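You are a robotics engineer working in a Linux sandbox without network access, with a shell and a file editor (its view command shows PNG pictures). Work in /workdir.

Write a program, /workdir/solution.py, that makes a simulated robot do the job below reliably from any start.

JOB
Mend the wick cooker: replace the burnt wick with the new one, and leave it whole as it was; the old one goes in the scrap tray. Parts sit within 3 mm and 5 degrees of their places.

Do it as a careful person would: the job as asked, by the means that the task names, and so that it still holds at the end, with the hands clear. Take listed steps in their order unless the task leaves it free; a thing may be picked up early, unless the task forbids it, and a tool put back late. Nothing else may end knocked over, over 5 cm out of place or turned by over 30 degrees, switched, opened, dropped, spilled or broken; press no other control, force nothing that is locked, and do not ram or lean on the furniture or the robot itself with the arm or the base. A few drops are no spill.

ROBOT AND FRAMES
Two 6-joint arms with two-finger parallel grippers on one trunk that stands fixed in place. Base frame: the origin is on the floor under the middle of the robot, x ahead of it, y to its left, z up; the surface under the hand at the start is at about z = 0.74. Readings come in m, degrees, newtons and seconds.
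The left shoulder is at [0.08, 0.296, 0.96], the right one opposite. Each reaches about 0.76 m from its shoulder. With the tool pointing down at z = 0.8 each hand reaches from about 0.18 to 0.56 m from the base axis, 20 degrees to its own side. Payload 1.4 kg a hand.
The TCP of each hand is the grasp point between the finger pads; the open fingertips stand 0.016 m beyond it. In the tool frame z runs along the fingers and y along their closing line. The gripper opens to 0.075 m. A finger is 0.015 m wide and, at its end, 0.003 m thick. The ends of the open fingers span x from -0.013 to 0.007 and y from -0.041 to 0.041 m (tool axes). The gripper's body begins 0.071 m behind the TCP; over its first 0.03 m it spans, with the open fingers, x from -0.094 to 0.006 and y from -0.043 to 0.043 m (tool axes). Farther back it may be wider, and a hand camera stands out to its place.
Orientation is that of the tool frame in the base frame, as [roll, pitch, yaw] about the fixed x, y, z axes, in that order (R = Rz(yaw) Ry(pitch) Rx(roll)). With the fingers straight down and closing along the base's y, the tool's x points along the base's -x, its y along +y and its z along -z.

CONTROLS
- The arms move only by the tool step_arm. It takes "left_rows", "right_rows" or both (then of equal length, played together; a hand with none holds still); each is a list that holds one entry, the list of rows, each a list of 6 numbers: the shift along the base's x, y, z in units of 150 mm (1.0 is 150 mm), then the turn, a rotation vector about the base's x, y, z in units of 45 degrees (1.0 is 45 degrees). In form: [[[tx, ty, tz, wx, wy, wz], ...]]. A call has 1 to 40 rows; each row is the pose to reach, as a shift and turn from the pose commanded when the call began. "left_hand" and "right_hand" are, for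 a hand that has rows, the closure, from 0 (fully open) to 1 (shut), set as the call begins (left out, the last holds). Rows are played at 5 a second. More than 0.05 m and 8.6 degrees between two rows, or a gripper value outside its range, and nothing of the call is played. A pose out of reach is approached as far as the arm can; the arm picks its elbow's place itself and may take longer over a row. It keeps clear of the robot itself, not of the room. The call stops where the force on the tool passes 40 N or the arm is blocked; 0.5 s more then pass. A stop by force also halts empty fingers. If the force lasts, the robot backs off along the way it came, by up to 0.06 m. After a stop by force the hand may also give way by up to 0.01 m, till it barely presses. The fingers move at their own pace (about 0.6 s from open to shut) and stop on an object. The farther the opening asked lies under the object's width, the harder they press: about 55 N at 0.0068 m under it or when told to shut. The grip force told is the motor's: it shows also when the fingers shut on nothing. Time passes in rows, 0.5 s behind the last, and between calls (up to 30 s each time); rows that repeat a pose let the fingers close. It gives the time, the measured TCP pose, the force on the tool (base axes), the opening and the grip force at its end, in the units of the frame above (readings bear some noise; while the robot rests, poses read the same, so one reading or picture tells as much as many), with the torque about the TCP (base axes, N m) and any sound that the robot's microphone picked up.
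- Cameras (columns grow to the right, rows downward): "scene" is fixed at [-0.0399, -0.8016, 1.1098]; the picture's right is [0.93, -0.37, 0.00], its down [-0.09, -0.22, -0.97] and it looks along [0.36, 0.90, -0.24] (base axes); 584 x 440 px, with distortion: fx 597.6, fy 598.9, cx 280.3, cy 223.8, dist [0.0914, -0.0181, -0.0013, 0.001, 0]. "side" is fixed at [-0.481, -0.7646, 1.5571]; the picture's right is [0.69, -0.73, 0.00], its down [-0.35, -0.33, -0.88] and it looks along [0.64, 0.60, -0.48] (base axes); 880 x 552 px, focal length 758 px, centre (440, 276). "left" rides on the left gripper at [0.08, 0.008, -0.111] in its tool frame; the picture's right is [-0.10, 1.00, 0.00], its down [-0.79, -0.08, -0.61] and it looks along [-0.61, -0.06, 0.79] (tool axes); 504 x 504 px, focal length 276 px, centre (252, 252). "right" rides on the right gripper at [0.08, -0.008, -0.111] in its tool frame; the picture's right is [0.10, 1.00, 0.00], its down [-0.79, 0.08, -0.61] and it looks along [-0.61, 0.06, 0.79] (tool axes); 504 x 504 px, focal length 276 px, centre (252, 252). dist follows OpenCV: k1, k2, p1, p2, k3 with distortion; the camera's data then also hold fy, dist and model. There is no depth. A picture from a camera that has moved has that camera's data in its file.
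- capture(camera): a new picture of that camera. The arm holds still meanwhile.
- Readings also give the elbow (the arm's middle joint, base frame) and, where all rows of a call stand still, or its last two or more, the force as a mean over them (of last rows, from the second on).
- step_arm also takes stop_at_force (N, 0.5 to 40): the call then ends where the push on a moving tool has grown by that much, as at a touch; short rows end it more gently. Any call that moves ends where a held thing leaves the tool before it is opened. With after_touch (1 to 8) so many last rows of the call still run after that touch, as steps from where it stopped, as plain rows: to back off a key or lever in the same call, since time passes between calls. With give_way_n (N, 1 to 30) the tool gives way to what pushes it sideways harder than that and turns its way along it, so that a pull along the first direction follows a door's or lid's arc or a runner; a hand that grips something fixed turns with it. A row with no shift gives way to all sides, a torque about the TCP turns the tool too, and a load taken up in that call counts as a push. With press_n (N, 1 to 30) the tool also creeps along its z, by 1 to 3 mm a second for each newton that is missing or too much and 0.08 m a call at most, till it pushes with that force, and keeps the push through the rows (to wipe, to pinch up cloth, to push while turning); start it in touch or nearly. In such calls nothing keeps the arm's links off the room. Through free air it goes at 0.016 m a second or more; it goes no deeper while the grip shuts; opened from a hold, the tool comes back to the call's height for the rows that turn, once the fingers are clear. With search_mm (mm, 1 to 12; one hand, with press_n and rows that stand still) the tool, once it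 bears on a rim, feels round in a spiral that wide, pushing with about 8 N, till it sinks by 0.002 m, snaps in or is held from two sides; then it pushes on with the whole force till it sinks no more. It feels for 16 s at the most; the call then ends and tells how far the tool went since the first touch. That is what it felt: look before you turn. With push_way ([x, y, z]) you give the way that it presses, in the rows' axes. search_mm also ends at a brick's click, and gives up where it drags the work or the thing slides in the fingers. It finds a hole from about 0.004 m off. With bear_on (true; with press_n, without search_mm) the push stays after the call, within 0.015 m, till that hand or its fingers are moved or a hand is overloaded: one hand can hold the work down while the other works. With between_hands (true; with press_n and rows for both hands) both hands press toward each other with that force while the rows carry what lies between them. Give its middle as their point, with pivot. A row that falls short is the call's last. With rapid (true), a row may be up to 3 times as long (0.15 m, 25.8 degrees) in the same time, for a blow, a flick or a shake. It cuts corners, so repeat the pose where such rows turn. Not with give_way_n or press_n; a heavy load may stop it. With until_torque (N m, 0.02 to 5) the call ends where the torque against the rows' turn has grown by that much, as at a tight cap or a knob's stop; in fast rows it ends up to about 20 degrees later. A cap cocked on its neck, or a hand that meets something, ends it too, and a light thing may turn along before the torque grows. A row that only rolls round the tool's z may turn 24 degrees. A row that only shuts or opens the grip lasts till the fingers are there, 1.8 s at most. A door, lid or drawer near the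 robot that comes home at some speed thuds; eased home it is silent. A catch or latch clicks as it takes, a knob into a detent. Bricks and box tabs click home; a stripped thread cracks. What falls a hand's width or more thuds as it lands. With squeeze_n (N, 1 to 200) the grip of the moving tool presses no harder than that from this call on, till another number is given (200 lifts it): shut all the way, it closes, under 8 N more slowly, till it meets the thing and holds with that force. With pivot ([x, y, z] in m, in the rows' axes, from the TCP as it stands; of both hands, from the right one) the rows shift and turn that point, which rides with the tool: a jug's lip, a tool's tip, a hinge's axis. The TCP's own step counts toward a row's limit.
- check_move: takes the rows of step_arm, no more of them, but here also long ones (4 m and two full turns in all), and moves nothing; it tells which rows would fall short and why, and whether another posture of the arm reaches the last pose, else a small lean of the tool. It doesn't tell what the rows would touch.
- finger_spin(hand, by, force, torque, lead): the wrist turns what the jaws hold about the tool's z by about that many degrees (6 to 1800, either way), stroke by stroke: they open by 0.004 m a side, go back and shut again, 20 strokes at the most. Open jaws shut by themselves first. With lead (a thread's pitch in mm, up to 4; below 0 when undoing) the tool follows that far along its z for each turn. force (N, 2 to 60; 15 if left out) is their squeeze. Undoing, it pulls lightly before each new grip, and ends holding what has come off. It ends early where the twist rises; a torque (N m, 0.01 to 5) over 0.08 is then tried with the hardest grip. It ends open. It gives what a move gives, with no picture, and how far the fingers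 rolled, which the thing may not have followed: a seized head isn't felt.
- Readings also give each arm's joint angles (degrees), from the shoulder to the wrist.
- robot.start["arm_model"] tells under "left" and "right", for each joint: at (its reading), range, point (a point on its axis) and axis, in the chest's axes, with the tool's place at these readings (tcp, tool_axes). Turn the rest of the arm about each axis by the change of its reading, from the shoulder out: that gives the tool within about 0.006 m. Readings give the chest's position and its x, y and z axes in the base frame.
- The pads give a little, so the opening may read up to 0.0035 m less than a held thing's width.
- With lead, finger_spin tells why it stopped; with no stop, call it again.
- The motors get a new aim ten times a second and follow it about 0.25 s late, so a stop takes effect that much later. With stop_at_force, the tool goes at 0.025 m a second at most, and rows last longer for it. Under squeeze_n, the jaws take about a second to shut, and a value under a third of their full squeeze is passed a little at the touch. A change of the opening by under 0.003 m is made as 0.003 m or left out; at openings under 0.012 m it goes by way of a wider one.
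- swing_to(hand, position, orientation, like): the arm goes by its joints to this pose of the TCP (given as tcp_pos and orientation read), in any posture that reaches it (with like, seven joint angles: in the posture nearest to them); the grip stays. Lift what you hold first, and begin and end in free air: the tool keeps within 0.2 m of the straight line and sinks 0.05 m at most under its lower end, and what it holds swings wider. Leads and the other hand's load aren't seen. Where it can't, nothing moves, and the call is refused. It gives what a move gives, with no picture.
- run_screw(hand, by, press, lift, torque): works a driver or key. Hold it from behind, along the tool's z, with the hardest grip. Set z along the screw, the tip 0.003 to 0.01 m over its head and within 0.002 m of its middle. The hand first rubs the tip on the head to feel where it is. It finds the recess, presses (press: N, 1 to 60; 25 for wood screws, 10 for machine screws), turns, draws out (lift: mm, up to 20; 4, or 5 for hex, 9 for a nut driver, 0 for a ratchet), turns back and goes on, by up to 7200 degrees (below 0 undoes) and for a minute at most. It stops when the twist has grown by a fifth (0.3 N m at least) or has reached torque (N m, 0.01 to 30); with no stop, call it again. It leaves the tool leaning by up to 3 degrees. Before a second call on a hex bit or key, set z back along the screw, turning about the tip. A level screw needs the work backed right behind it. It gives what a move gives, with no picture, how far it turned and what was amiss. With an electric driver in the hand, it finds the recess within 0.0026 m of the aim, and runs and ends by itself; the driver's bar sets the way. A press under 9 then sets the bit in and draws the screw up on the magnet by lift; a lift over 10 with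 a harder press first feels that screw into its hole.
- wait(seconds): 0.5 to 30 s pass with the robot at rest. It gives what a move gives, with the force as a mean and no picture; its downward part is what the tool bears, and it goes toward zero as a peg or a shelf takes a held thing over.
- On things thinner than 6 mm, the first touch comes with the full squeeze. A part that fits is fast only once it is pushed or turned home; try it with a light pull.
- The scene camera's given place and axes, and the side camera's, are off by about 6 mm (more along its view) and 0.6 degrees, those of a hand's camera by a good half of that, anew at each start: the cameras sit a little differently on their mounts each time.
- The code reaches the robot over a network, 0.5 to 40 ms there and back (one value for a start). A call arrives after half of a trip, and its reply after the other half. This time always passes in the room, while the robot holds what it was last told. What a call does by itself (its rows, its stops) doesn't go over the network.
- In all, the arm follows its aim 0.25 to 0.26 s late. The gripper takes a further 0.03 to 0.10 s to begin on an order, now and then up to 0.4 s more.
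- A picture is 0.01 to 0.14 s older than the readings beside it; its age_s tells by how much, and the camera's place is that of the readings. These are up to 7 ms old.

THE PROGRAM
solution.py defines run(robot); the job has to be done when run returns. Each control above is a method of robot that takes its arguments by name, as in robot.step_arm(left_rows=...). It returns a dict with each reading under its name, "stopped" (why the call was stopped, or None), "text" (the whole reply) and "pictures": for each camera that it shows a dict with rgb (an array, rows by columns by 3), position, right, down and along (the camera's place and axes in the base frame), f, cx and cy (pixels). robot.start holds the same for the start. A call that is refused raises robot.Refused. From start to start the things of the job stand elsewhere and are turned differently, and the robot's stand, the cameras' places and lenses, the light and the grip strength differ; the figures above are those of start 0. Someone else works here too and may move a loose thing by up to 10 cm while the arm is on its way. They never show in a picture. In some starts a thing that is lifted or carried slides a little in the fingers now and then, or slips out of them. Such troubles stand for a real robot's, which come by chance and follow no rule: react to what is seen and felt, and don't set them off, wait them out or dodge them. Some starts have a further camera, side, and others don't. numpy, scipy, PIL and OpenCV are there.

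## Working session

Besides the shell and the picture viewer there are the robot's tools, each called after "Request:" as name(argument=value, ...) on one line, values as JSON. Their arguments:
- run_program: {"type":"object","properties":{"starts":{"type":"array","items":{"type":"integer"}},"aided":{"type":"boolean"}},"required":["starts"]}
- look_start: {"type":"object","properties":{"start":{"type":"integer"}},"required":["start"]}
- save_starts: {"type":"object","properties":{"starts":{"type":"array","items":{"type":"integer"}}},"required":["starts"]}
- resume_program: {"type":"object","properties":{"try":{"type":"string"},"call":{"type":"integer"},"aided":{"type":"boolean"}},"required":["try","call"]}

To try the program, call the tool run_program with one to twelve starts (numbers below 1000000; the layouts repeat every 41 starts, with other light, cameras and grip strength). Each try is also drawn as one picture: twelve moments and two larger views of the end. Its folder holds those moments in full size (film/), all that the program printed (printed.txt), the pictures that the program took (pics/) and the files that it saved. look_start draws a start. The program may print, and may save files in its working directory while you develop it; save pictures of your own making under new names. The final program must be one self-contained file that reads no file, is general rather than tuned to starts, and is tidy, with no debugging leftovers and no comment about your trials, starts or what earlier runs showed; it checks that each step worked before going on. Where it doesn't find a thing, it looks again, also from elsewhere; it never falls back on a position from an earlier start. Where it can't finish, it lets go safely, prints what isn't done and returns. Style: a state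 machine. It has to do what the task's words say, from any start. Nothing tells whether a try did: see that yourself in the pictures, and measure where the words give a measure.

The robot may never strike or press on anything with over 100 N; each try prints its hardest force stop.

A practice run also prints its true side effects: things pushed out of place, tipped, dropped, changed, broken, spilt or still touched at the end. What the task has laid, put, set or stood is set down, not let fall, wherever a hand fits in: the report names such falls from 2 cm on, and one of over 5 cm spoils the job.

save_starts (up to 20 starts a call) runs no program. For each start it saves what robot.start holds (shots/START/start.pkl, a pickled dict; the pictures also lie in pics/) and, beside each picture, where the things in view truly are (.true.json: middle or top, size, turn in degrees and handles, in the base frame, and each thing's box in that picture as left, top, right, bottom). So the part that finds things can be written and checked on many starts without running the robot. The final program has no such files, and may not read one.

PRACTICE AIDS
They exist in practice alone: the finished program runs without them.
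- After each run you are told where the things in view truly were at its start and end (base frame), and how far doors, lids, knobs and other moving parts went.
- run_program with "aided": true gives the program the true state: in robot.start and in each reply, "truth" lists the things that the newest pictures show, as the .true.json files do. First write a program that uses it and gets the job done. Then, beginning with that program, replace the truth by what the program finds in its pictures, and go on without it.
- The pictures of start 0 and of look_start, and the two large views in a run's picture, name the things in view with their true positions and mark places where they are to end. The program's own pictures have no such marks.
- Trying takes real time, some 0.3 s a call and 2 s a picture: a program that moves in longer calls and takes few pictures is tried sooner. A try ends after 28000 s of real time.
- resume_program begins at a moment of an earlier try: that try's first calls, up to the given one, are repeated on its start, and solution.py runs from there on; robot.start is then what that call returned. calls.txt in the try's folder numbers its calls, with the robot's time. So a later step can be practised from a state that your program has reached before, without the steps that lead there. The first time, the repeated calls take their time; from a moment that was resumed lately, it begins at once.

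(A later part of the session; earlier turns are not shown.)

```bash
cd /workdir; ls runs/009_start8 runs/009_start8/film | head -40; sed -n 1,400p runs/009_start8/log.txt | cut -c1-220 | grep -v "follow" | head -150
```

```text
runs/009_start8:
calls.txt
film
film.png
log.txt
pics
printed.txt
rec.pkl
solution.py

runs/009_start8/film:
00_0s.png
01_25s.png
02_46s.png
03_64s.png
04_88s.png
05_105s.png
06_136s.png
07_166s.png
08_196s.png
09_231s.png
10_278s.png
11_326s.png
[1 0s] LOOK 0 left [291.7 172.1 1028.7]
[1 0s]    mount 0.66 [4.0 -0.9 1.1 -0.2 0.2 0.0]
[3 5s] LOOK 1 left [243.5 482.6 1029.9]
[3 5s]    mount 0.77 [3.7 -0.4 1.2 -0.1 0.2 0.2]
[4 7s]   grip l 0.01 -> 0.0104
[5 7s] LOOK 2 right [399.8 -302.4 883.1]
[5 7s]    mount 0.74 [-9.4 1.5 5.4 -0.3 0.1 -0.1]
[7 12s] LOOK 3 right [242.0 -481.6 1030.9]
[7 12s]    mount 0.67 [-9.1 1.0 5.6 -0.4 -0.1 -0.3]
[8 14s]   grip r 0.01 -> 0.0102
[10 19s] LOOK 4 left [304.1 211.2 1028.0]
[10 19s]    fit cooker q0.64 at[385.2 145.2] 73.4 off [0.0 0.3 0.1 2.2 -0.6 0.0]
[10 19s]    fit scrap tray q0.68 at[329.0 -130.6] 87.5 off [0.1 0.4 -0.1 2.3 -0.5 -0.2]
[10 19s]    fit new wick q0.73 at[477.9 -72.3] 7.3 off [0.1 0.4 -0.1 2.2 -0.5 -0.3]
[12 25s] LOOK 5 left [208.6 87.1 1029.5]
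[12 25s]    fit cooker q0.68 d[1.2 -0.5 -0.0 0.0 0.0 -0.5] at[386.4 144.7] -47.0 | scrap tray q0.67 d[0.3 -0.6 0.1 -0.0 -0.0 0.7] at[329.3 -131.2] 88.2 | new wick q0.79 d[2.0 -1.5 -0.0 0.0 0.0 0.0] at[479.9 -73.8] 7.3 of
[14 30s] LOOK 6 left [314.0 367.7 1028.4]
[14 30s]    fit cooker q0.68 d[-5.3 0.1 -0.0 0.0 -0.0 1.0] at[381.1 144.7] -46.0 off [0.3 -0.2 0.4 2.3 -1.1 0.9]
[17 38s] LOOK 7 right [260.5 -133.5 1025.7]
[17 38s]    fit cooker q0.65 d[2.9 1.3 -0.0 0.0 0.0 0.4] at[384.0 146.0] -45.6 | scrap tray q0.60 d[4.8 -4.0 0.0 -0.0 -0.0 0.9] at[334.1 -135.2] 89.1 | new wick q0.68 d[3.3 2.7 -0.0 0.0 0.0 -0.0] at[483.2 -71.1] 7.3 off 
[19 42s] LOOK 8 right [317.6 -277.7 1027.6]
[19 42s]    fit scrap tray q0.63 d[1.5 1.3 0.1 0.0 -0.0 -0.1] at[335.6 -134.0] 89.0 | new wick q0.73 d[0.9 3.1 -0.1 -0.0 -0.0 -0.1] at[484.1 -67.9] 7.3 off [2.1 -3.0 2.6 0.5 1.9 -0.9]
[19 42s]  plan pan support left cost 1.8 lean 20 swing 0 to table [455.0 385.0 740.0]
[19 42s] == pick left pan support 
[22 53s]   grip l 0.04 -> 0.0402
[23 53s] LOOK 9 left [402.1 140.5 966.9]
[23 53s]    fit cooker q0.72 d[0.3 0.8 0.0 -0.0 0.0 -0.6] at[384.3 146.8] -46.2 | pan support q0.76 d[0.0 0.1 -0.3 -0.1 -0.1 -0.0] loc[0.0 0.1 139.7] tilt0.1 turn-0.0 off [0.2 0.1 0.3 2.3 -0.5 0.4]
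[24 55s]   settle 1.8->1.8 in 0
[25 55s] LOOK 10 left [400.9 141.9 939.9]
[25 55s]    fit cooker q0.68 d[0.9 0.3 0.0 -0.0 0.0 0.1] at[385.2 147.1] -46.1 | pan support q0.75 d[-0.1 -0.1 0.1 0.1 -0.1 0.0] loc[-0.1 0.0 139.8] tilt0.2 turn0.0 off [0.2 0.1 0.3 2.3 -0.5 0.4]
[30 61s]   settle 3.2->0.7 in 4
[31 61s] LOOK 11 left [403.2 142.1 911.7]
[31 61s]    fit cooker q0.68 d[-0.4 -0.2 0.0 -0.0 0.0 0.0] at[384.7 146.9] -46.1 | pan support q0.71 d[0.0 -0.0 -0.0 0.0 0.0 -0.0] loc[-0.1 -0.0 139.8] tilt0.2 turn-0.0 off [0.2 0.1 0.3 2.3 -0.5 0.4]
[32 64s]   grip l 0 -> 0.0064
[33 64s] LOOK 12 left [403.2 141.9 911.6]
[33 64s]    fit pan support q0.74 d[0.1 0.4 -0.0 0.1 -0.0 0.3] z139.8 tilt0.1 off [0.2 0.1 0.3 2.3 -0.5 0.4]
[36 68s] LOOK 13 left [398.9 143.6 932.4]
[36 68s]    fit pan support q0.75 d[-0.0 0.0 0.0 0.2 -0.0 0.1] z161.3 tilt2.0 off [0.2 0.1 0.3 2.3 -0.5 0.4]
[36 68s] == set_down left pan support  
[38 74s] LOOK 14 left [465.6 384.8 783.0]
[38 74s]    fit pan support q0.74 d[-0.0 -0.0 0.1 0.2 -0.0 0.1] z11.7 tilt1.9 off [0.2 0.1 0.3 2.3 -0.5 0.4]
[42 81s]   grip l 0.04 -> 0.0396
[44 84s] LOOK 15 left [479.9 392.5 829.9]
[44 84s]    fit pan support q0.83 d[-0.3 -1.3 -0.0 0.0 -0.0 0.3] at[453.7 385.1] -17.5 off [0.2 -0.1 0.4 2.4 -1.2 0.8]
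[44 84s]  plan chimney left cost 1.9 lean 20 swing 0 to table [560.0 250.0 740.0]
[44 84s] == pick left chimney 
[46 89s]   grip l 0.04 -> 0.0396
[47 89s] LOOK 16 left [384.4 151.3 953.4]
[47 89s]    fit cooker q0.81 d[-1.9 -0.7 0.0 -0.0 0.0 -0.1] at[382.8 146.2] -46.1 | chimney q0.55 d[1.0 0.6 7.1 -9.1 -5.7 8.4] loc[1.0 0.6 62.1] tilt10.7 turn8.5 off [0.3 -0.1 0.5 2.4 -0.4 0.6]
[48 94s]   settle 1.0->1.0 in 0
[49 94s] LOOK 17 left [385.0 166.3 928.4]
[49 94s]    fit cooker q0.81 d[-0.0 0.0 -0.0 -0.0 -0.0 0.4] at[382.8 146.3] -45.7 | chimney q0.77 d[2.4 -5.9 3.7 -4.2 -2.9 -1.8] loc[3.4 -5.3 65.8] tilt15.8 turn6.7 off [0.3 -0.1 0.4 2.5 -0.3 0.9]
[56 101s]   settle 7.9->0.9 in 7
[57 101s] LOOK 18 left [385.6 168.8 929.1]
[57 101s]    fit cooker q0.79 d[-0.1 -0.9 -0.0 0.0 -0.0 0.1] at[382.7 145.4] -45.6 | chimney q0.78 d[0.2 -0.0 0.1 -0.1 -0.1 0.1] loc[3.5 -5.3 65.9] tilt15.9 turn6.7 off [0.3 -0.1 0.4 2.5 -0.3 1.1]
[60 105s]   settle 1.7->1.4 in 2
[61 105s] LOOK 19 left [385.6 168.1 901.9]
[61 105s]    fit cooker q0.82 d[-0.6 -0.2 0.0 -0.0 0.0 0.0] at[382.1 145.2] -45.6 | chimney q0.78 d[-0.1 0.1 -0.1 0.1 0.2 0.1] loc[3.4 -5.2 65.8] tilt15.8 turn6.8 off [0.3 -0.1 0.4 2.5 -0.2 1.1]
[62 108s]   grip l 0 -> 0.0148
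[63 108s] LOOK 20 left [385.6 168.3 901.7]
[63 108s]    fit chimney q0.80 d[-0.1 0.7 -0.4 0.5 0.3 -0.3] z66.0 tilt16.2 off [0.3 -0.1 0.4 2.5 -0.2 1.1]
[66 113s] LOOK 21 left [381.1 170.0 953.4]
[66 113s]    fit chimney q0.82 d[-0.5 0.2 0.3 -0.1 -0.3 0.1] z117.6 tilt16.1 off [0.3 -0.1 0.4 2.5 -0.2 1.1]
[66 113s] == set_down left chimney  
[68 119s] LOOK 22 left [552.7 249.9 849.3]
[68 119s]    fit chimney q0.79 d[-0.1 -0.3 0.2 -0.1 -0.1 -0.8] z9.2 tilt1.2 off [0.3 -0.1 0.4 2.5 -0.2 1.1]
[72 126s]   grip l 0.04 -> 0.0398
[74 129s] LOOK 23 left [560.2 248.5 892.1]
[74 129s]    fit chimney q0.69 d[-0.2 -1.7 0.0 0.0 -0.0 0.2] at[560.0 247.1] -6.5 off [0.3 -0.0 0.4 2.5 -0.7 1.3]
[74 129s]  plan burnt wick left cost 0.7 lean 20 swing 0 to scrap tray [335.6 -134.0 744.3]
[74 129s] == pick left burnt wick 
[76 136s]   grip l 0.075 -> 0.0748
[77 136s] LOOK 24 left [380.5 149.3 900.6]
[77 136s]    fit cooker q0.83 d[0.7 -0.5 0.0 -0.0 0.0 -0.1] at[382.8 144.8] -45.7 | burnt wick q0.72 d[0.5 -0.9 -0.3 0.0 -0.3 0.0] loc[0.5 -0.9 54.7] tilt0.3 turn0.0 off [0.3 -0.1 0.5 2.3 -0.2 1.1]
[79 139s]   settle 3.7->1.3 in 1
[80 139s] LOOK 25 left [381.0 146.5 869.2]
[80 139s]    fit cooker q0.82 d[-0.5 -0.3 -0.0 0.0 -0.0 -0.1] at[382.3 144.4] -45.8 | burnt wick q0.70 d[-0.3 0.0 -0.1 0.0 0.3 -0.0] loc[0.2 -0.9 54.6] tilt0.1 turn0.0 off [0.3 -0.1 0.5 2.3 -0.2 1.1]
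[81 142s]   settle 1.1->1.1 in 0
[82 142s] LOOK 26 left [379.0 146.5 840.6]
[82 142s]    fit cooker q0.79 d[-0.4 -0.0 0.0 -0.0 0.0 -0.0] at[381.9 144.4] -45.8 | burnt wick q0.62 d[-0.1 0.0 -0.0 0.0 0.2 -0.0] loc[0.1 -0.9 54.6] tilt0.2 turn0.0 off [0.3 -0.1 0.5 2.3 -0.2 1.1]
[83 145s]   grip l 0 -> 0.0552
[84 145s] LOOK 27 left [378.8 146.6 840.6]
[84 145s]    fit burnt wick q0.53 d[-0.1 0.2 -0.0 0.0 -0.0 0.0] z54.6 tilt0.2 off [0.3 -0.1 0.5 2.3 -0.2 1.1]
[87 150s] LOOK 28 left [379.4 147.3 908.0]
[87 150s]    fit burnt wick q0.62 d[0.1 -0.0 -0.1 0.0 0.1 -0.0] z122.1 tilt0.6 off [0.3 -0.1 0.5 2.3 -0.2 1.1]
[87 150s] == set_down left burnt wick scrap tray 
[89 158s] LOOK 29 left [333.7 -132.2 841.5]
[89 158s]    fit scrap tray q0.51 d[-0.3 2.2 0.0 -0.0 0.0 -0.0] at[335.2 -131.7] 89.0 | burnt wick q0.60 d[-0.0 0.1 0.0 -0.0 0.0 0.0] z50.8 tilt0.9 off [0.3 0.4 0.7 2.5 0.3 0.8]
[94 168s]   grip l 0.075 -> 0.075
[96 170s] LOOK 30 left [333.2 -128.9 838.8]
[96 170s]    fit scrap tray q0.52 d[0.6 -0.5 0.1 -0.0 0.0 -0.1] at[335.8 -132.3] 88.9 | burnt wick q0.74 d[0.6 -0.5 0.5 -0.2 0.1 0.0] loc[-1.1 -0.5 4.5] tilt0.3 turn-146.6 off [0.3 0.4 0.7 2.4 0.4 0.8]
[96 170s]  plan new wick left cost 1.1 lean 25 swing -20 to cooker [382.0 144.5 794.9]
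[96 170s] == pick left new wick 
[98 177s]   grip l 0.075 -> 0.075
[99 177s] LOOK 31 left [483.1 -63.5 844.2]
[99 177s]    fit new wick q0.77 d[-2.2 -1.2 -0.0 0.0 -0.0 -8.2] at[481.9 -69.1] -1.0 off [0.2 0.4 0.7 2.4 0.4 1.0]
[100 179s]   settle 2.9->2.9 in 0
[101 179s] LOOK 32 left [479.9 -65.6 815.9]
[101 179s]    fit new wick q0.72 d[1.1 -0.8 -0.0 0.0 -0.0 -0.8] at[483.0 -69.9] -1.8 off [0.2 0.3 0.6 2.3 0.3 1.1]
[106 184s]   settle 4.3->2.7 in 5
[107 184s] LOOK 33 left [482.2 -67.5 815.1]
[107 184s]    fit new wick q0.68 d[0.8 -0.7 0.0 0.0 -0.0 2.1] at[483.8 -70.5] 0.4 off [0.2 0.3 0.6 2.3 0.2 1.1]
[111 189s]   settle 6.4->0.3 in 3
[112 189s] LOOK 34 left [481.4 -67.8 784.7]
[112 189s]    fit new wick q0.77 d[-1.1 -1.0 0.0 0.0 0.0 -0.0] at[482.7 -71.5] 0.4 off [0.2 0.3 0.6 2.3 0.2 1.1]
[113 192s]   grip l 0 -> 0.0552
[114 192s] LOOK 35 left [481.6 -67.8 784.5]
[114 192s]    fit new wick q0.72 d[0.1 1.9 0.2 0.0 0.2 -0.0] z-0.3 tilt0.2 off [0.2 0.3 0.6 2.3 0.2 1.1]
[117 196s] LOOK 36 left [482.6 -67.9 805.2]
[117 196s]    fit new wick q0.79 d[-0.1 -0.0 0.1 0.0 -0.1 -0.0] z20.3 tilt0.8 off [0.2 0.3 0.6 2.3 0.2 1.1]
[117 196s] == seat left new wick 
[119 202s] LOOK 37 left [379.6 144.9 903.8]
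[119 202s]    fit cooker q0.80 d[2.6 1.2 -0.0 0.0 0.0 0.6] at[384.5 145.6] -45.2 | new wick q0.84 d[0.1 0.0 -0.1 -0.1 0.0 0.0] REL[3.4 -5.4 121.6] tilt0.7 turn47.0 off [0.2 0.1 0.4 2.1 -0.3 1.2]
[122 206s] LOOK 38 left [381.6 148.1 889.9]
[122 206s]    fit cooker q0.79 d[-0.5 0.5 -0.0 -0.0 -0.0 -0.1] at[383.9 146.1] -45.3 | new wick q0.77 d[0.1 0.0 -0.1 -0.0 0.0 0.0] REL[-0.2 -0.6 105.3] tilt0.6 turn48.3 off [0.2 0.1 0.4 2.2 -0.3 1.1]
[127 211s]   settle 2.4->0.5 in 5
[128 211s] LOOK 39 left [381.2 148.7 887.3]
[128 211s]    fit cooker q0.80 d[-0.0 -0.7 -0.1 -0.0 -0.0 -0.1] at[383.9 145.4] -45.5 | new wick q0.81 d[-0.0 0.0 0.0 -0.0 0.0 0.0] REL[-0.7 0.4 102.9] tilt0.0 turn48.3 off [0.2 0.1 0.4 2.3 -0.3 1.1]
[129 212s]   pulse want [0.2 -0.8 -2.5] got [-0.3 -0.4 -6.2]
[130 213s]   pulse want [0.5 -0.4 -2.5] got [-0.3 -0.2 -2.5]
[131 214s]   pulse want [0.8 -0.2 -2.5] got [1.0 -0.2 -4.1]
[132 214s] LOOK 40 left [381.5 147.9 874.7]
[132 214s]    fit cooker q0.80 d[-0.2 -0.4 0.0 -0.0 0.0 0.0] at[383.7 145.0] -45.4 | new wick q0.80 d[-0.1 -0.1 0.2 0.0 -0.0 -0.0] REL[-0.1 0.4 89.8] tilt0.4 turn48.3 off [0.2 0.1 0.3 2.3 -0.3 1.1]
[134 217s] LOOK 41 left [380.5 147.9 839.5]
[134 217s]    fit cooker q0.80 d[-0.8 -0.1 -0.0 -0.0 -0.0 -0.1] at[382.9 144.9] -45.5 | new wick q0.78 d[0.3 0.1 -0.3 -0.1 0.1 0.0] REL[-1.3 0.2 55.2] tilt0.7 turn48.4 off [0.2 -0.0 0.4 2.3 -0.3 1.1]
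[135 219s]   grip l 0.075 -> 0.075
[137 222s] LOOK 42 left [383.2 147.0 895.5]
[137 222s]    fit cooker q0.81 d[0.3 -0.1 0.0 0.0 0.0 0.0] at[383.2 144.8] -45.5 | new wick q0.85 d[-0.8 0.1 -0.0 0.0 -0.0 0.0] loc[-0.8 0.1 55.0] tilt0.0 turn48.2 off [0.2 -0.0 0.5 2.2 -0.3 1.1]
[137 222s]  plan chimney left cost 0.4 lean 20 swing -13 to cooker [383.3 144.9 794.8]
[137 222s] == pick left chimney 
[139 229s]   grip l 0.04 -> 0.04
[140 229s] LOOK 43 left [555.7 246.8 887.5]
[140 229s]    fit chimney q0.69 d[-0.0 0.1 -0.0 0.0 -0.0 -0.2] at[560.0 247.2] -6.7 off [0.2 -0.2 0.5 2.4 -0.7 1.1]
[143 233s]   settle 5.2->2.9 in 2
[144 233s] LOOK 44 left [559.2 246.5 868.9]
[144 233s]    fit chimney q0.72 d[0.0 -0.1 -0.0 0.0 -0.0 -0.0] at[560.1 247.1] -6.7 off [0.2 -0.2 0.6 2.4 -0.7 1.1]
[145 235s]   settle 1.0->1.0 in 0
[146 235s] LOOK 45 left [556.7 246.5 839.1]
[146 235s]    fit chimney q0.73 d[-0.3 0.0 0.0 -0.0 0.0 0.1] at[559.7 247.1] -6.6 off [0.2 -0.2 0.5 2.4 -0.7 1.1]
[147 238s]   grip l 0 -> 0.0148
[148 238s] LOOK 46 left [557.0 247.1 839.2]
[148 238s]    fit chimney q0.76 d[0.0 -0.1 -0.2 0.0 0.1 0.0] z0.1 tilt0.1 off [0.2 -0.2 0.5 2.4 -0.7 1.1]
[151 242s] LOOK 47 left [550.3 248.5 857.2]
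[151 242s]    fit chimney q0.80 d[0.0 -0.0 -0.1 0.0 0.0 0.0] z18.1 tilt2.5 off [0.2 -0.2 0.5 2.4 -0.7 1.1]
[151 242s] == seat left chimney 
[153 248s] LOOK 48 left [381.7 147.7 963.3]
[153 248s]    fit cooker q0.81 d[-0.1 1.0 0.0 -0.0 0.0 -0.2] at[383.1 145.8] -45.7 | chimney q0.80 d[0.1 0.2 0.0 -0.2 0.0 -0.1] REL[-0.2 1.4 123.9] tilt0.2 turn6.8 off [0.2 -0.2 0.6 2.3 -0.4 1.0]
[155 251s]   settle 8.4->1.7 in 1
[156 251s] LOOK 49 left [380.6 148.9 955.7]
[156 251s]    fit cooker q0.82 d[-0.2 0.1 -0.0 -0.0 0.0 -0.1] at[382.9 145.9] -45.8 | chimney q0.79 d[0.0 0.0 -0.0 -0.0 0.0 -0.0] REL[-1.5 0.4 116.8] tilt0.3 turn7.1 off [0.2 -0.2 0.6 2.3 -0.3 1.0]
```

View /workdir/start0/pics/000_side.png

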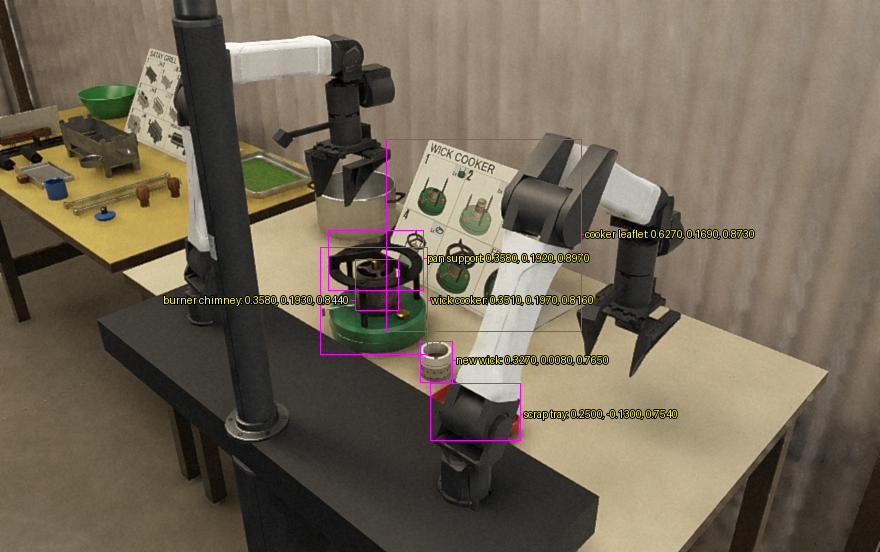

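```bash
cd /workdir; cat runs/009_start8/log.txt | cut -c1-230 | sed -n '/LOOK 48/,$p' | sed 's/ off \[.*//' ; for r in 010_start43 010_start62 010_start54; do echo == $r; grep -n -B6 -A3 -m1 "TROUBLE" runs/$r/log.txt | cut -c1-250; done
```

```text
[153 248s] LOOK 48 left [381.7 147.7 963.3]
[153 248s]    fit cooker q0.81 d[-0.1 1.0 0.0 -0.0 0.0 -0.2] at[383.1 145.8] -45.7 | chimney q0.80 d[0.1 0.2 0.0 -0.2 0.0 -0.1] REL[-0.2 1.4 123.9] tilt0.2 turn6.8
[154 250s]   follow l 2  err [-1.9 1.7 -2.5] jerr [-1.0 2.2 1.9 3.9 0.6 0.6] run [0.1 -0.2 -0.4 0.5 -0.1 0.3]
[155 251s]   follow l 1  err [-0.5 1.1 -0.3] jerr [-1.1 0.5 -0.5 2.8 0.5 0.3] run [0.1 -0.1 1.9 -2.6 -0.1 -0.1]
[155 251s]   settle 8.4->1.7 in 1
[156 251s] LOOK 49 left [380.6 148.9 955.7]
[156 251s]    fit cooker q0.82 d[-0.2 0.1 -0.0 -0.0 0.0 -0.1] at[382.9 145.9] -45.8 | chimney q0.79 d[0.0 0.0 -0.0 -0.0 0.0 -0.0] REL[-1.5 0.4 116.8] tilt0.3 turn7.1
[157 254s]   follow l 7  err [-0.1 0.4 -3.0] jerr [-0.1 6.7 -2.2 2.0 1.4 2.0] run [0.1 1.3 7.4 -9.0 -0.1 -0.1]
[158 254s] LOOK 50 left [380.8 148.2 913.9]
[158 254s]    fit cooker q0.84 d[-0.3 -0.3 0.0 0.0 0.0 -0.0] at[382.6 145.6] -45.8 | chimney q0.80 d[0.2 -0.2 -0.2 0.2 0.1 0.1] REL[-1.5 0.2 74.8] tilt0.8 turn6.9
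[166 262s]   settle 2.3->0.6 in 8
[167 262s] LOOK 51 left [380.5 147.6 911.3]
[167 262s]    fit cooker q0.86 d[-0.0 -0.1 -0.0 -0.0 -0.0 -0.0] at[382.5 145.5] -45.8 | chimney q0.80 d[0.0 0.0 -0.0 -0.0 0.0 0.0] REL[-0.5 0.2 72.5] tilt0.1 turn6.8
[168 263s]   pulse want [0.1 -0.3 -2.5] got [1.0 0.0 -1.7]
[169 264s]   pulse want [-0.9 -0.3 -2.5] got [-0.8 -0.7 -1.9]
[170 265s]   pulse want [-0.2 0.3 -2.5] got [0.5 -0.1 -1.5]
[171 266s]   pulse want [-0.7 0.5 -2.5] got [-0.9 0.6 -2.5]
[172 267s]   pulse want [0.2 -0.2 -2.5] got [-0.1 -0.0 -1.9]
[173 267s] LOOK 52 left [380.2 147.5 901.9]
[173 267s]    fit cooker q0.86 d[-0.0 0.2 0.0 0.0 0.0 0.0] at[382.5 145.7] -45.7 | chimney q0.77 d[0.2 0.0 -0.1 -0.0 0.1 0.0] REL[-0.2 -0.3 63.0] tilt0.1 turn6.9
[174 269s]   follow l 3 contact err [-0.2 0.4 1.9] jerr [-0.7 0.2 -5.4 8.0 -0.5 0.3] run [-0.0 0.7 1.6 -2.3 0.0 -0.0]
[175 269s] LOOK 53 left [380.3 147.8 893.8]
[175 269s]    fit cooker q0.84 d[0.2 0.4 -0.1 -0.0 -0.0 0.1] at[382.7 146.1] -45.7 | chimney q0.75 d[-0.2 -0.0 0.0 0.0 -0.1 -0.0] REL[-0.6 -0.6 55.3] tilt0.2 turn6.9
[176 271s]   grip l 0.04 -> 0.0398
[177 273s]   follow l 7  err [1.8 -0.7 1.2] jerr [-0.2 -3.3 2.6 -7.3 -0.1 -0.2] run [0.0 -2.7 -9.6 12.3 0.0 0.0]
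[178 273s] LOOK 54 left [382.0 147.2 950.2]
[178 273s]    fit cooker q0.83 d[0.5 -0.2 -0.0 -0.0 -0.0 0.0] at[383.2 146.0] -45.6 | chimney q0.78 d[-0.9 -0.8 0.3 -0.2 0.3 -0.2] loc[-0.9 -0.8 55.3] tilt0.3 turn6.7
[178 273s]  plan pan support left cost 0.1 lean 20 swing 9 to cooker [383.4 146.2 879.8]
[178 273s] == pick left pan support 
[179 278s]   follow l 16  err [0.2 -0.5 -1.7] jerr [1.6 3.7 -2.1 0.8 3.5 4.5] run [-36.9 22.3 -1.5 -20.2 5.0 13.1]
[180 280s]   grip l 0.04 -> 0.0398
[181 280s] LOOK 55 left [472.3 388.7 825.8]
[181 280s]    fit pan support q0.83 d[-0.7 -1.1 -0.0 0.0 0.0 0.2] at[453.0 384.0] -17.3
[182 282s]   follow l 4  err [0.2 -0.2 2.0] jerr [0.0 -2.6 -0.8 2.6 -0.7 -0.1] run [0.0 2.5 2.6 -5.4 0.4 -0.3]
[182 282s]   settle 2.0->2.0 in 0
[183 282s] LOOK 56 left [471.7 388.0 802.4]
[183 282s]    fit pan support q0.81 d[-0.1 -0.1 0.0 0.0 0.0 0.1] at[453.0 384.0] -17.2
[184 284s]   follow l 4  err [-0.8 -0.1 1.3] jerr [0.1 -4.7 5.3 -3.2 0.5 -0.7] run [0.0 3.8 1.7 -5.4 0.2 0.1]
[186 286s]   settle 1.5->0.9 in 2
[187 286s] LOOK 57 left [471.6 388.3 773.3]
[187 286s]    fit pan support q0.76 d[0.0 -0.1 0.1 0.0 0.0 -0.0] at[453.0 383.9] -17.2
[188 288s]   grip l 0 -> 0.0064
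[189 288s] LOOK 58 left [471.9 388.2 773.1]
[189 288s]    fit pan support q0.80 d[0.0 0.3 -0.0 0.1 0.0 0.3] z0.0 tilt0.1
[190 291s]   follow l 6  err [-10.2 -2.4 -12.4] jerr [0.4 13.1 7.2 3.9 0.2 0.1] run [-0.0 -2.6 -1.1 3.7 -0.0 -0.0]
[191 292s]   follow l 2  err [-2.7 -0.7 -2.3] jerr [0.3 0.2 5.3 -2.0 0.5 0.2] run [-0.0 -1.3 -0.6 1.8 -0.0 -0.0]
[192 292s] LOOK 59 left [459.0 385.2 788.5]
[192 292s]    fit pan support q0.76 d[0.0 0.0 0.1 0.2 -0.0 0.1] z16.3 tilt2.8
[192 292s] == seat left pan support 
[193 298s]   follow l 22  err [-1.8 2.6 -1.3] jerr [-2.1 3.6 -3.2 9.8 -0.4 -4.7] run [37.3 -20.8 -8.7 27.0 3.1 8.9]
[194 298s] LOOK 60 left [400.3 143.5 948.6]
[194 298s]    fit cooker q0.79 d[-0.5 0.3 0.0 -0.0 0.0 0.1] at[382.7 146.3] -45.6 | pan support q0.77 d[-0.0 -0.0 -0.0 0.1 -0.0 0.0] REL[-4.5 1.9 174.9] tilt1.3 turn-0.3
[195 300s]   follow l 2  err [0.2 1.8 -2.1] jerr [-1.7 5.0 -2.5 3.9 1.5 -1.5] run [0.2 -0.5 0.3 -0.9 -0.4 0.6]
[196 302s]   follow l 3  err [-1.2 1.8 -0.3] jerr [-0.8 0.8 -1.1 5.6 1.5 -1.1] run [0.2 -0.0 3.3 -3.9 -0.2 0.2]
[197 302s] LOOK 61 left [400.5 143.0 933.5]
[197 302s]    fit cooker q0.76 d[-0.1 -0.7 -0.0 -0.0 0.0 -0.2] at[382.6 145.6] -45.7 | pan support q0.76 d[0.0 -0.0 0.0 0.0 0.0 0.0] REL[-2.9 1.0 160.9] tilt0.6 turn0.1
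[203 308s]   settle 5.8->0.6 in 6
[204 308s] LOOK 62 left [402.0 140.8 929.0]
[204 308s]    fit cooker q0.76 d[0.2 1.3 0.0 0.0 -0.0 0.2] at[382.7 146.9] -45.5 | pan support q0.75 d[-0.0 -0.0 0.0 0.0 -0.0 0.0] REL[1.0 -0.6 156.1] tilt0.1 turn-0.2
[206 311s]   settle 1.1->0.5 in 2
[207 311s] LOOK 63 left [401.7 141.9 928.3]
[207 311s]    fit cooker q0.76 d[0.2 -0.0 -0.0 0.0 -0.0 0.1] at[383.0 146.8] -45.4 | pan support q0.75 d[0.0 0.0 0.0 0.0 -0.0 0.0] REL[-0.3 -0.1 155.7] tilt0.1 turn-0.1
[208 312s]   pulse want [0.2 -0.1 -2.5] got [0.5 -0.6 -2.2]
[209 313s]   pulse want [-0.3 0.6 -2.5] got [-1.0 0.4 -2.1]
[210 314s]   pulse want [0.7 0.1 -2.5] got [0.7 -0.4 -2.3]
[211 315s]   pulse want [-0.1 0.5 -2.5] got [-0.6 1.2 -3.7]
[212 315s] LOOK 64 left [401.4 142.5 918.2]
[212 315s]    fit cooker q0.76 d[-0.1 0.1 0.0 0.0 0.0 0.0] at[382.8 147.0] -45.4 | pan support q0.74 d[-0.0 -0.0 0.0 0.0 0.0 0.0] REL[-0.7 0.1 145.2] tilt0.1 turn0.0
[213 317s]   follow l 2 contact err [0.6 -0.2 2.1] jerr [0.1 1.5 -7.2 7.2 0.5 0.5] run [0.0 0.4 1.1 -1.6 -0.1 -0.0]
[214 317s] LOOK 65 left [402.4 141.7 913.0]
[214 317s]    fit cooker q0.75 d[0.0 -0.3 -0.0 -0.0 -0.0 -0.0] at[382.9 146.7] -45.4 | pan support q0.75 d[-0.0 -0.0 0.0 0.1 -0.0 -0.0] REL[0.2 0.4 140.1] tilt0.1 turn0.0
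[215 319s]   grip l 0.04 -> 0.0396
[216 321s]   follow l 7  err [4.6 -2.2 6.5] jerr [0.3 -2.0 -10.0 -2.1 0.6 -0.8] run [-0.0 -1.6 -10.6 12.2 -0.0 -0.0]
[217 321s] LOOK 66 left [407.2 139.8 974.7]
[217 321s]    fit cooker q0.70 d[0.1 0.0 -0.0 0.0 -0.0 -0.1] at[383.0 146.7] -45.5 | pan support q0.76 d[0.4 0.5 -0.3 -0.0 0.0 0.1] loc[0.4 0.5 139.7] tilt0.0 turn0.1
[218 326s]   follow l 18  err [-0.2 -1.1 5.4] jerr [3.0 -7.6 -5.2 4.0 3.1 1.3] run [-70.2 -17.1 5.3 20.9 -3.7 -9.8]
== 010_start43
47-[29 55s]    fit cooker q0.69 d[-0.2 0.1 0.0 0.0 -0.0 0.0] at[510.0 356.7] -154.9 | pan support q0.65 d[0.0 0.1 -0.2 -0.1 -0.0 -0.0] loc[-0.0 -0.0 139.6] tilt0.1 turn-0.1 off [-0.7 -0.1 0.2 0.8 0.3 -2.0]
48-[30 58s]   grip l 0 -> 0.0064
49-[31 58s] LOOK 12 left [528.4 355.8 911.5]
50-[31 58s]    fit pan support q0.70 d[0.1 0.7 -0.1 0.0 0.0 0.1] z139.8 tilt0.1 off [-0.7 -0.1 0.2 0.8 0.3 -2.0]
51-[32 60s]   follow l 4  err [-0.6 -0.2 -7.2] jerr [0.0 0.9 14.6 -13.9 -0.2 0.9] run [0.0 -0.1 -2.5 2.6 0.0 0.0]
52-[33 62s] !!TEXT stopped in row 8 (left hand): the held thing left the tool; the commanded pose is now the measured one []
53:[33 62s] !!TROUBLE the left arm was stopped: stopped in row 8 (left hand): the held thing left the tool; the commanded pose is now the measured one
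54-[33 62s] == recover
55-[34 64s]   grip l 0 -> 0.0
56-[34 64s] !!TROUBLE the pan support isn't between the fingers
== 010_start62
82-[72 115s]   grip l 0 -> 0.0149
83-[73 115s] LOOK 19 left [446.0 74.7 895.1]
84-[73 115s]    fit chimney q0.78 d[0.0 0.1 -0.0 0.0 0.0 -0.0] z55.5 tilt0.2 off [-0.7 0.2 -0.1 1.7 -1.3 -0.8]
85-[74 117s]   follow l 4  err [-0.2 0.1 -4.4] jerr [-0.3 5.0 1.8 -2.6 -0.7 -0.1] run [0.0 -0.5 -2.0 2.5 0.0 0.0]
86-[75 119s]   follow l 5  err [-4.4 2.3 -8.3] jerr [0.1 8.1 3.9 5.8 -0.4 -0.3] run [0.0 -0.9 -2.4 2.8 0.1 0.0]
87-[76 121s] !!TEXT stopped in row 7 (left hand): the held thing left the tool; the commanded pose is now the measured one []
88:[76 121s] !!TROUBLE the left arm was stopped: stopped in row 7 (left hand): the held thing left the tool; the commanded pose is now the measured one
89-[76 121s] == recover
90-[77 123s]   grip l 0 -> 0.0
91-[77 123s] !!TROUBLE the chimney isn't between the fingers
== 010_start54
129-[89 150s]    fit burnt wick q0.60 d[-0.2 0.6 0.1 0.0 -0.1 -0.0] z54.5 tilt0.0 off [0.2 0.1 -0.2 1.5 2.9 0.6]
130-[90 152s]   follow l 4  err [-0.0 0.2 -2.4] jerr [-0.5 3.5 0.4 -2.1 -0.7 -0.4] run [0.0 -1.2 -1.3 2.5 0.0 0.0]
131-[91 154s]   follow l 4  err [-0.9 -0.2 -1.8] jerr [0.7 3.2 -0.9 2.1 0.4 -0.0] run [0.0 -1.4 -1.5 2.7 0.1 0.0]
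132-[92 158s]   follow l 12  err [-1.7 0.8 -2.6] jerr [-0.6 4.1 -0.8 4.4 0.3 -0.3] run [-0.1 -3.2 -6.2 9.0 -0.0 0.0]
133-[93 158s] LOOK 27 left [447.4 232.6 906.0]
134-[93 158s]    nofit [(0.3, np.float64(0.3)), (0.33, np.float64(0.33)), (0.3, np.float64(0.3)), (0.29, np.float64(0.29)), (0.29, np.float64(0.29)), (0.32, np.float64(0.32)), (0.0, np.float64(0.0)), (0.34, np.float64(0.34))]
135:[93 158s] !!TROUBLE the burnt wick doesn't show in the hand
136-[93 158s] == recover
137-[94 160s]   grip l 0 -> 0.0539
138-[95 160s] LOOK 28 left [447.4 232.6 906.0]
```

```bash
cd /workdir; python3 - <<'E'
import pickle
for r,ks in (('010_start43',range(29,35)),('010_start62',range(71,78)),('010_start54',range(87,95))):
    rec=pickle.load(open(f'runs/{r}/rec.pkl','rb')); print(r)
    for c in rec['calls']:
        if c[0] in ks:
            d=c[2]; print(c[0],d['time_s'],d['left_tcp_pos'],d['left_orientation'],d['left_wrist_force'],d['left_moment'],d['left_opening'],d['left_grasp_force'], len(c[1]['left_rows'][0]))
rec=pickle.load(open(f'runs/010_start62/rec.pkl','rb'))
print([c for c in rec['calls'] if c[0]==76][0][2]['text'])
E
```

```text
010_start43
30 57.5 [0.5329, 0.3479, 0.9119] [-179.0, 20.6, 176.4] [0.3, -0.6, -0.2] [0.1, -0.09, 0.13] 0.0064 58.9 8
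32 59.5 [0.5323, 0.3477, 0.9167] [-178.9, 20.5, 176.5] [-0.8, -0.2, -3.3] [0.05, -0.08, 0.03] 0.0064 59.2 7
33 62.0 [0.533, 0.347, 0.9398] [-178.9, 20.6, 176.5] [0.7, -0.6, 0.5] [0.02, -0.03, 0.0] 0.0 45.1 8
34 63.5 [0.533, 0.347, 0.9398] [-178.9, 20.6, 176.5] [-0.2, -0.3, -0.3] [0.03, -0.02, 0.03] 0.0 44.9 5
010_start62
72 114.7 [0.4508, 0.0694, 0.8974] [179.3, 21.6, 150.2] [-0.9, -0.4, 0.8] [0.07, -0.01, -0.04] 0.0149 51.2 8
74 116.8 [0.4506, 0.0695, 0.9049] [179.3, 21.2, 150.2] [0.2, -0.6, -1.0] [-0.02, 0.01, 0.0] 0.0149 50.8 7
75 118.9 [0.4465, 0.0717, 0.9128] [179.3, 19.8, 150.1] [-0.6, 0.0, -0.2] [0.0, -0.01, -0.03] 0.0149 51.2 8
76 121.1 [0.4442, 0.073, 0.9272] [179.3, 18.9, 150.1] [0.2, 0.4, -0.3] [-0.01, 0.01, 0.01] 0.0 39.1 18
77 122.6 [0.4442, 0.073, 0.9272] [179.3, 18.9, 150.1] [0.4, -0.6, 0.7] [-0.01, 0.01, -0.03] 0.0 39.3 5
010_start54
88 149.6 [0.4533, 0.2245, 0.8424] [-178.3, 22.4, 149.2] [-0.5, 1.0, -0.4] [-0.03, -0.01, 0.01] 0.0548 29.1 8
90 151.9 [0.4533, 0.2247, 0.852] [-178.2, 22.3, 149.2] [1.5, -0.1, -0.5] [-0.01, -0.03, -0.01] 0.0548 29.3 7
91 154.3 [0.4524, 0.2243, 0.8645] [-178.2, 22.0, 149.2] [0.5, 0.1, -0.4] [0.02, -0.02, 0.0] 0.0539 29.2 7
92 157.9 [0.4517, 0.2253, 0.907] [-178.1, 21.7, 149.3] [1.7, 0.6, -0.9] [-0.01, 0.03, -0.01] 0.0539 28.6 15
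94 159.8 [0.4517, 0.2253, 0.907] [-178.1, 21.7, 149.3] [1.6, 0.5, -1.2] [0.0, 0.04, 0.03] 0.0539 28.7 5
time_s: 121.1
left_tcp_pos: [0.4442, 0.073, 0.9272]
left_orientation: [179.3, 18.9, 150.1]
left_wrist_force: [0.2, 0.4, -0.3]
left_moment: [-0.01, 0.01, 0.01]
left_opening: 0.0
left_grasp_force: 39.1
left_joint angles: [30.9, 31.6, 0.0, 75.8, 53.7, 91.0, 0.9]
left_elbow: [0.196, 0.219, 1.1851]
right_tcp_pos: [0.2413, -0.484, 1.0319]
right_orientation: [-179.4, 11.9, 134.7]
right_wrist_force: [0.4, 0.7, 0.4]
right_moment: [0.0, -0.02, 0.01]
right_opening: 0.0102
right_grasp_force: 0.0
right_joint angles: [-45.1, -3.2, 0.0, 95.0, 76.4, 90.6, 0.2]
right_elbow: [0.064, -0.3039, 1.224]
left joints allow a turn about the tool's z of: [120.0, -120.0]
chest position: [0.0001, 0.0001, 0.9599]
chest axes: [[1.0, 0.0, 0.0], [0.0, 1.0, 0.0], [0.0, 0.0, 1.0]]
stopped in row 7 (left hand): the held thing left the tool; the commanded pose is now the measured one
```

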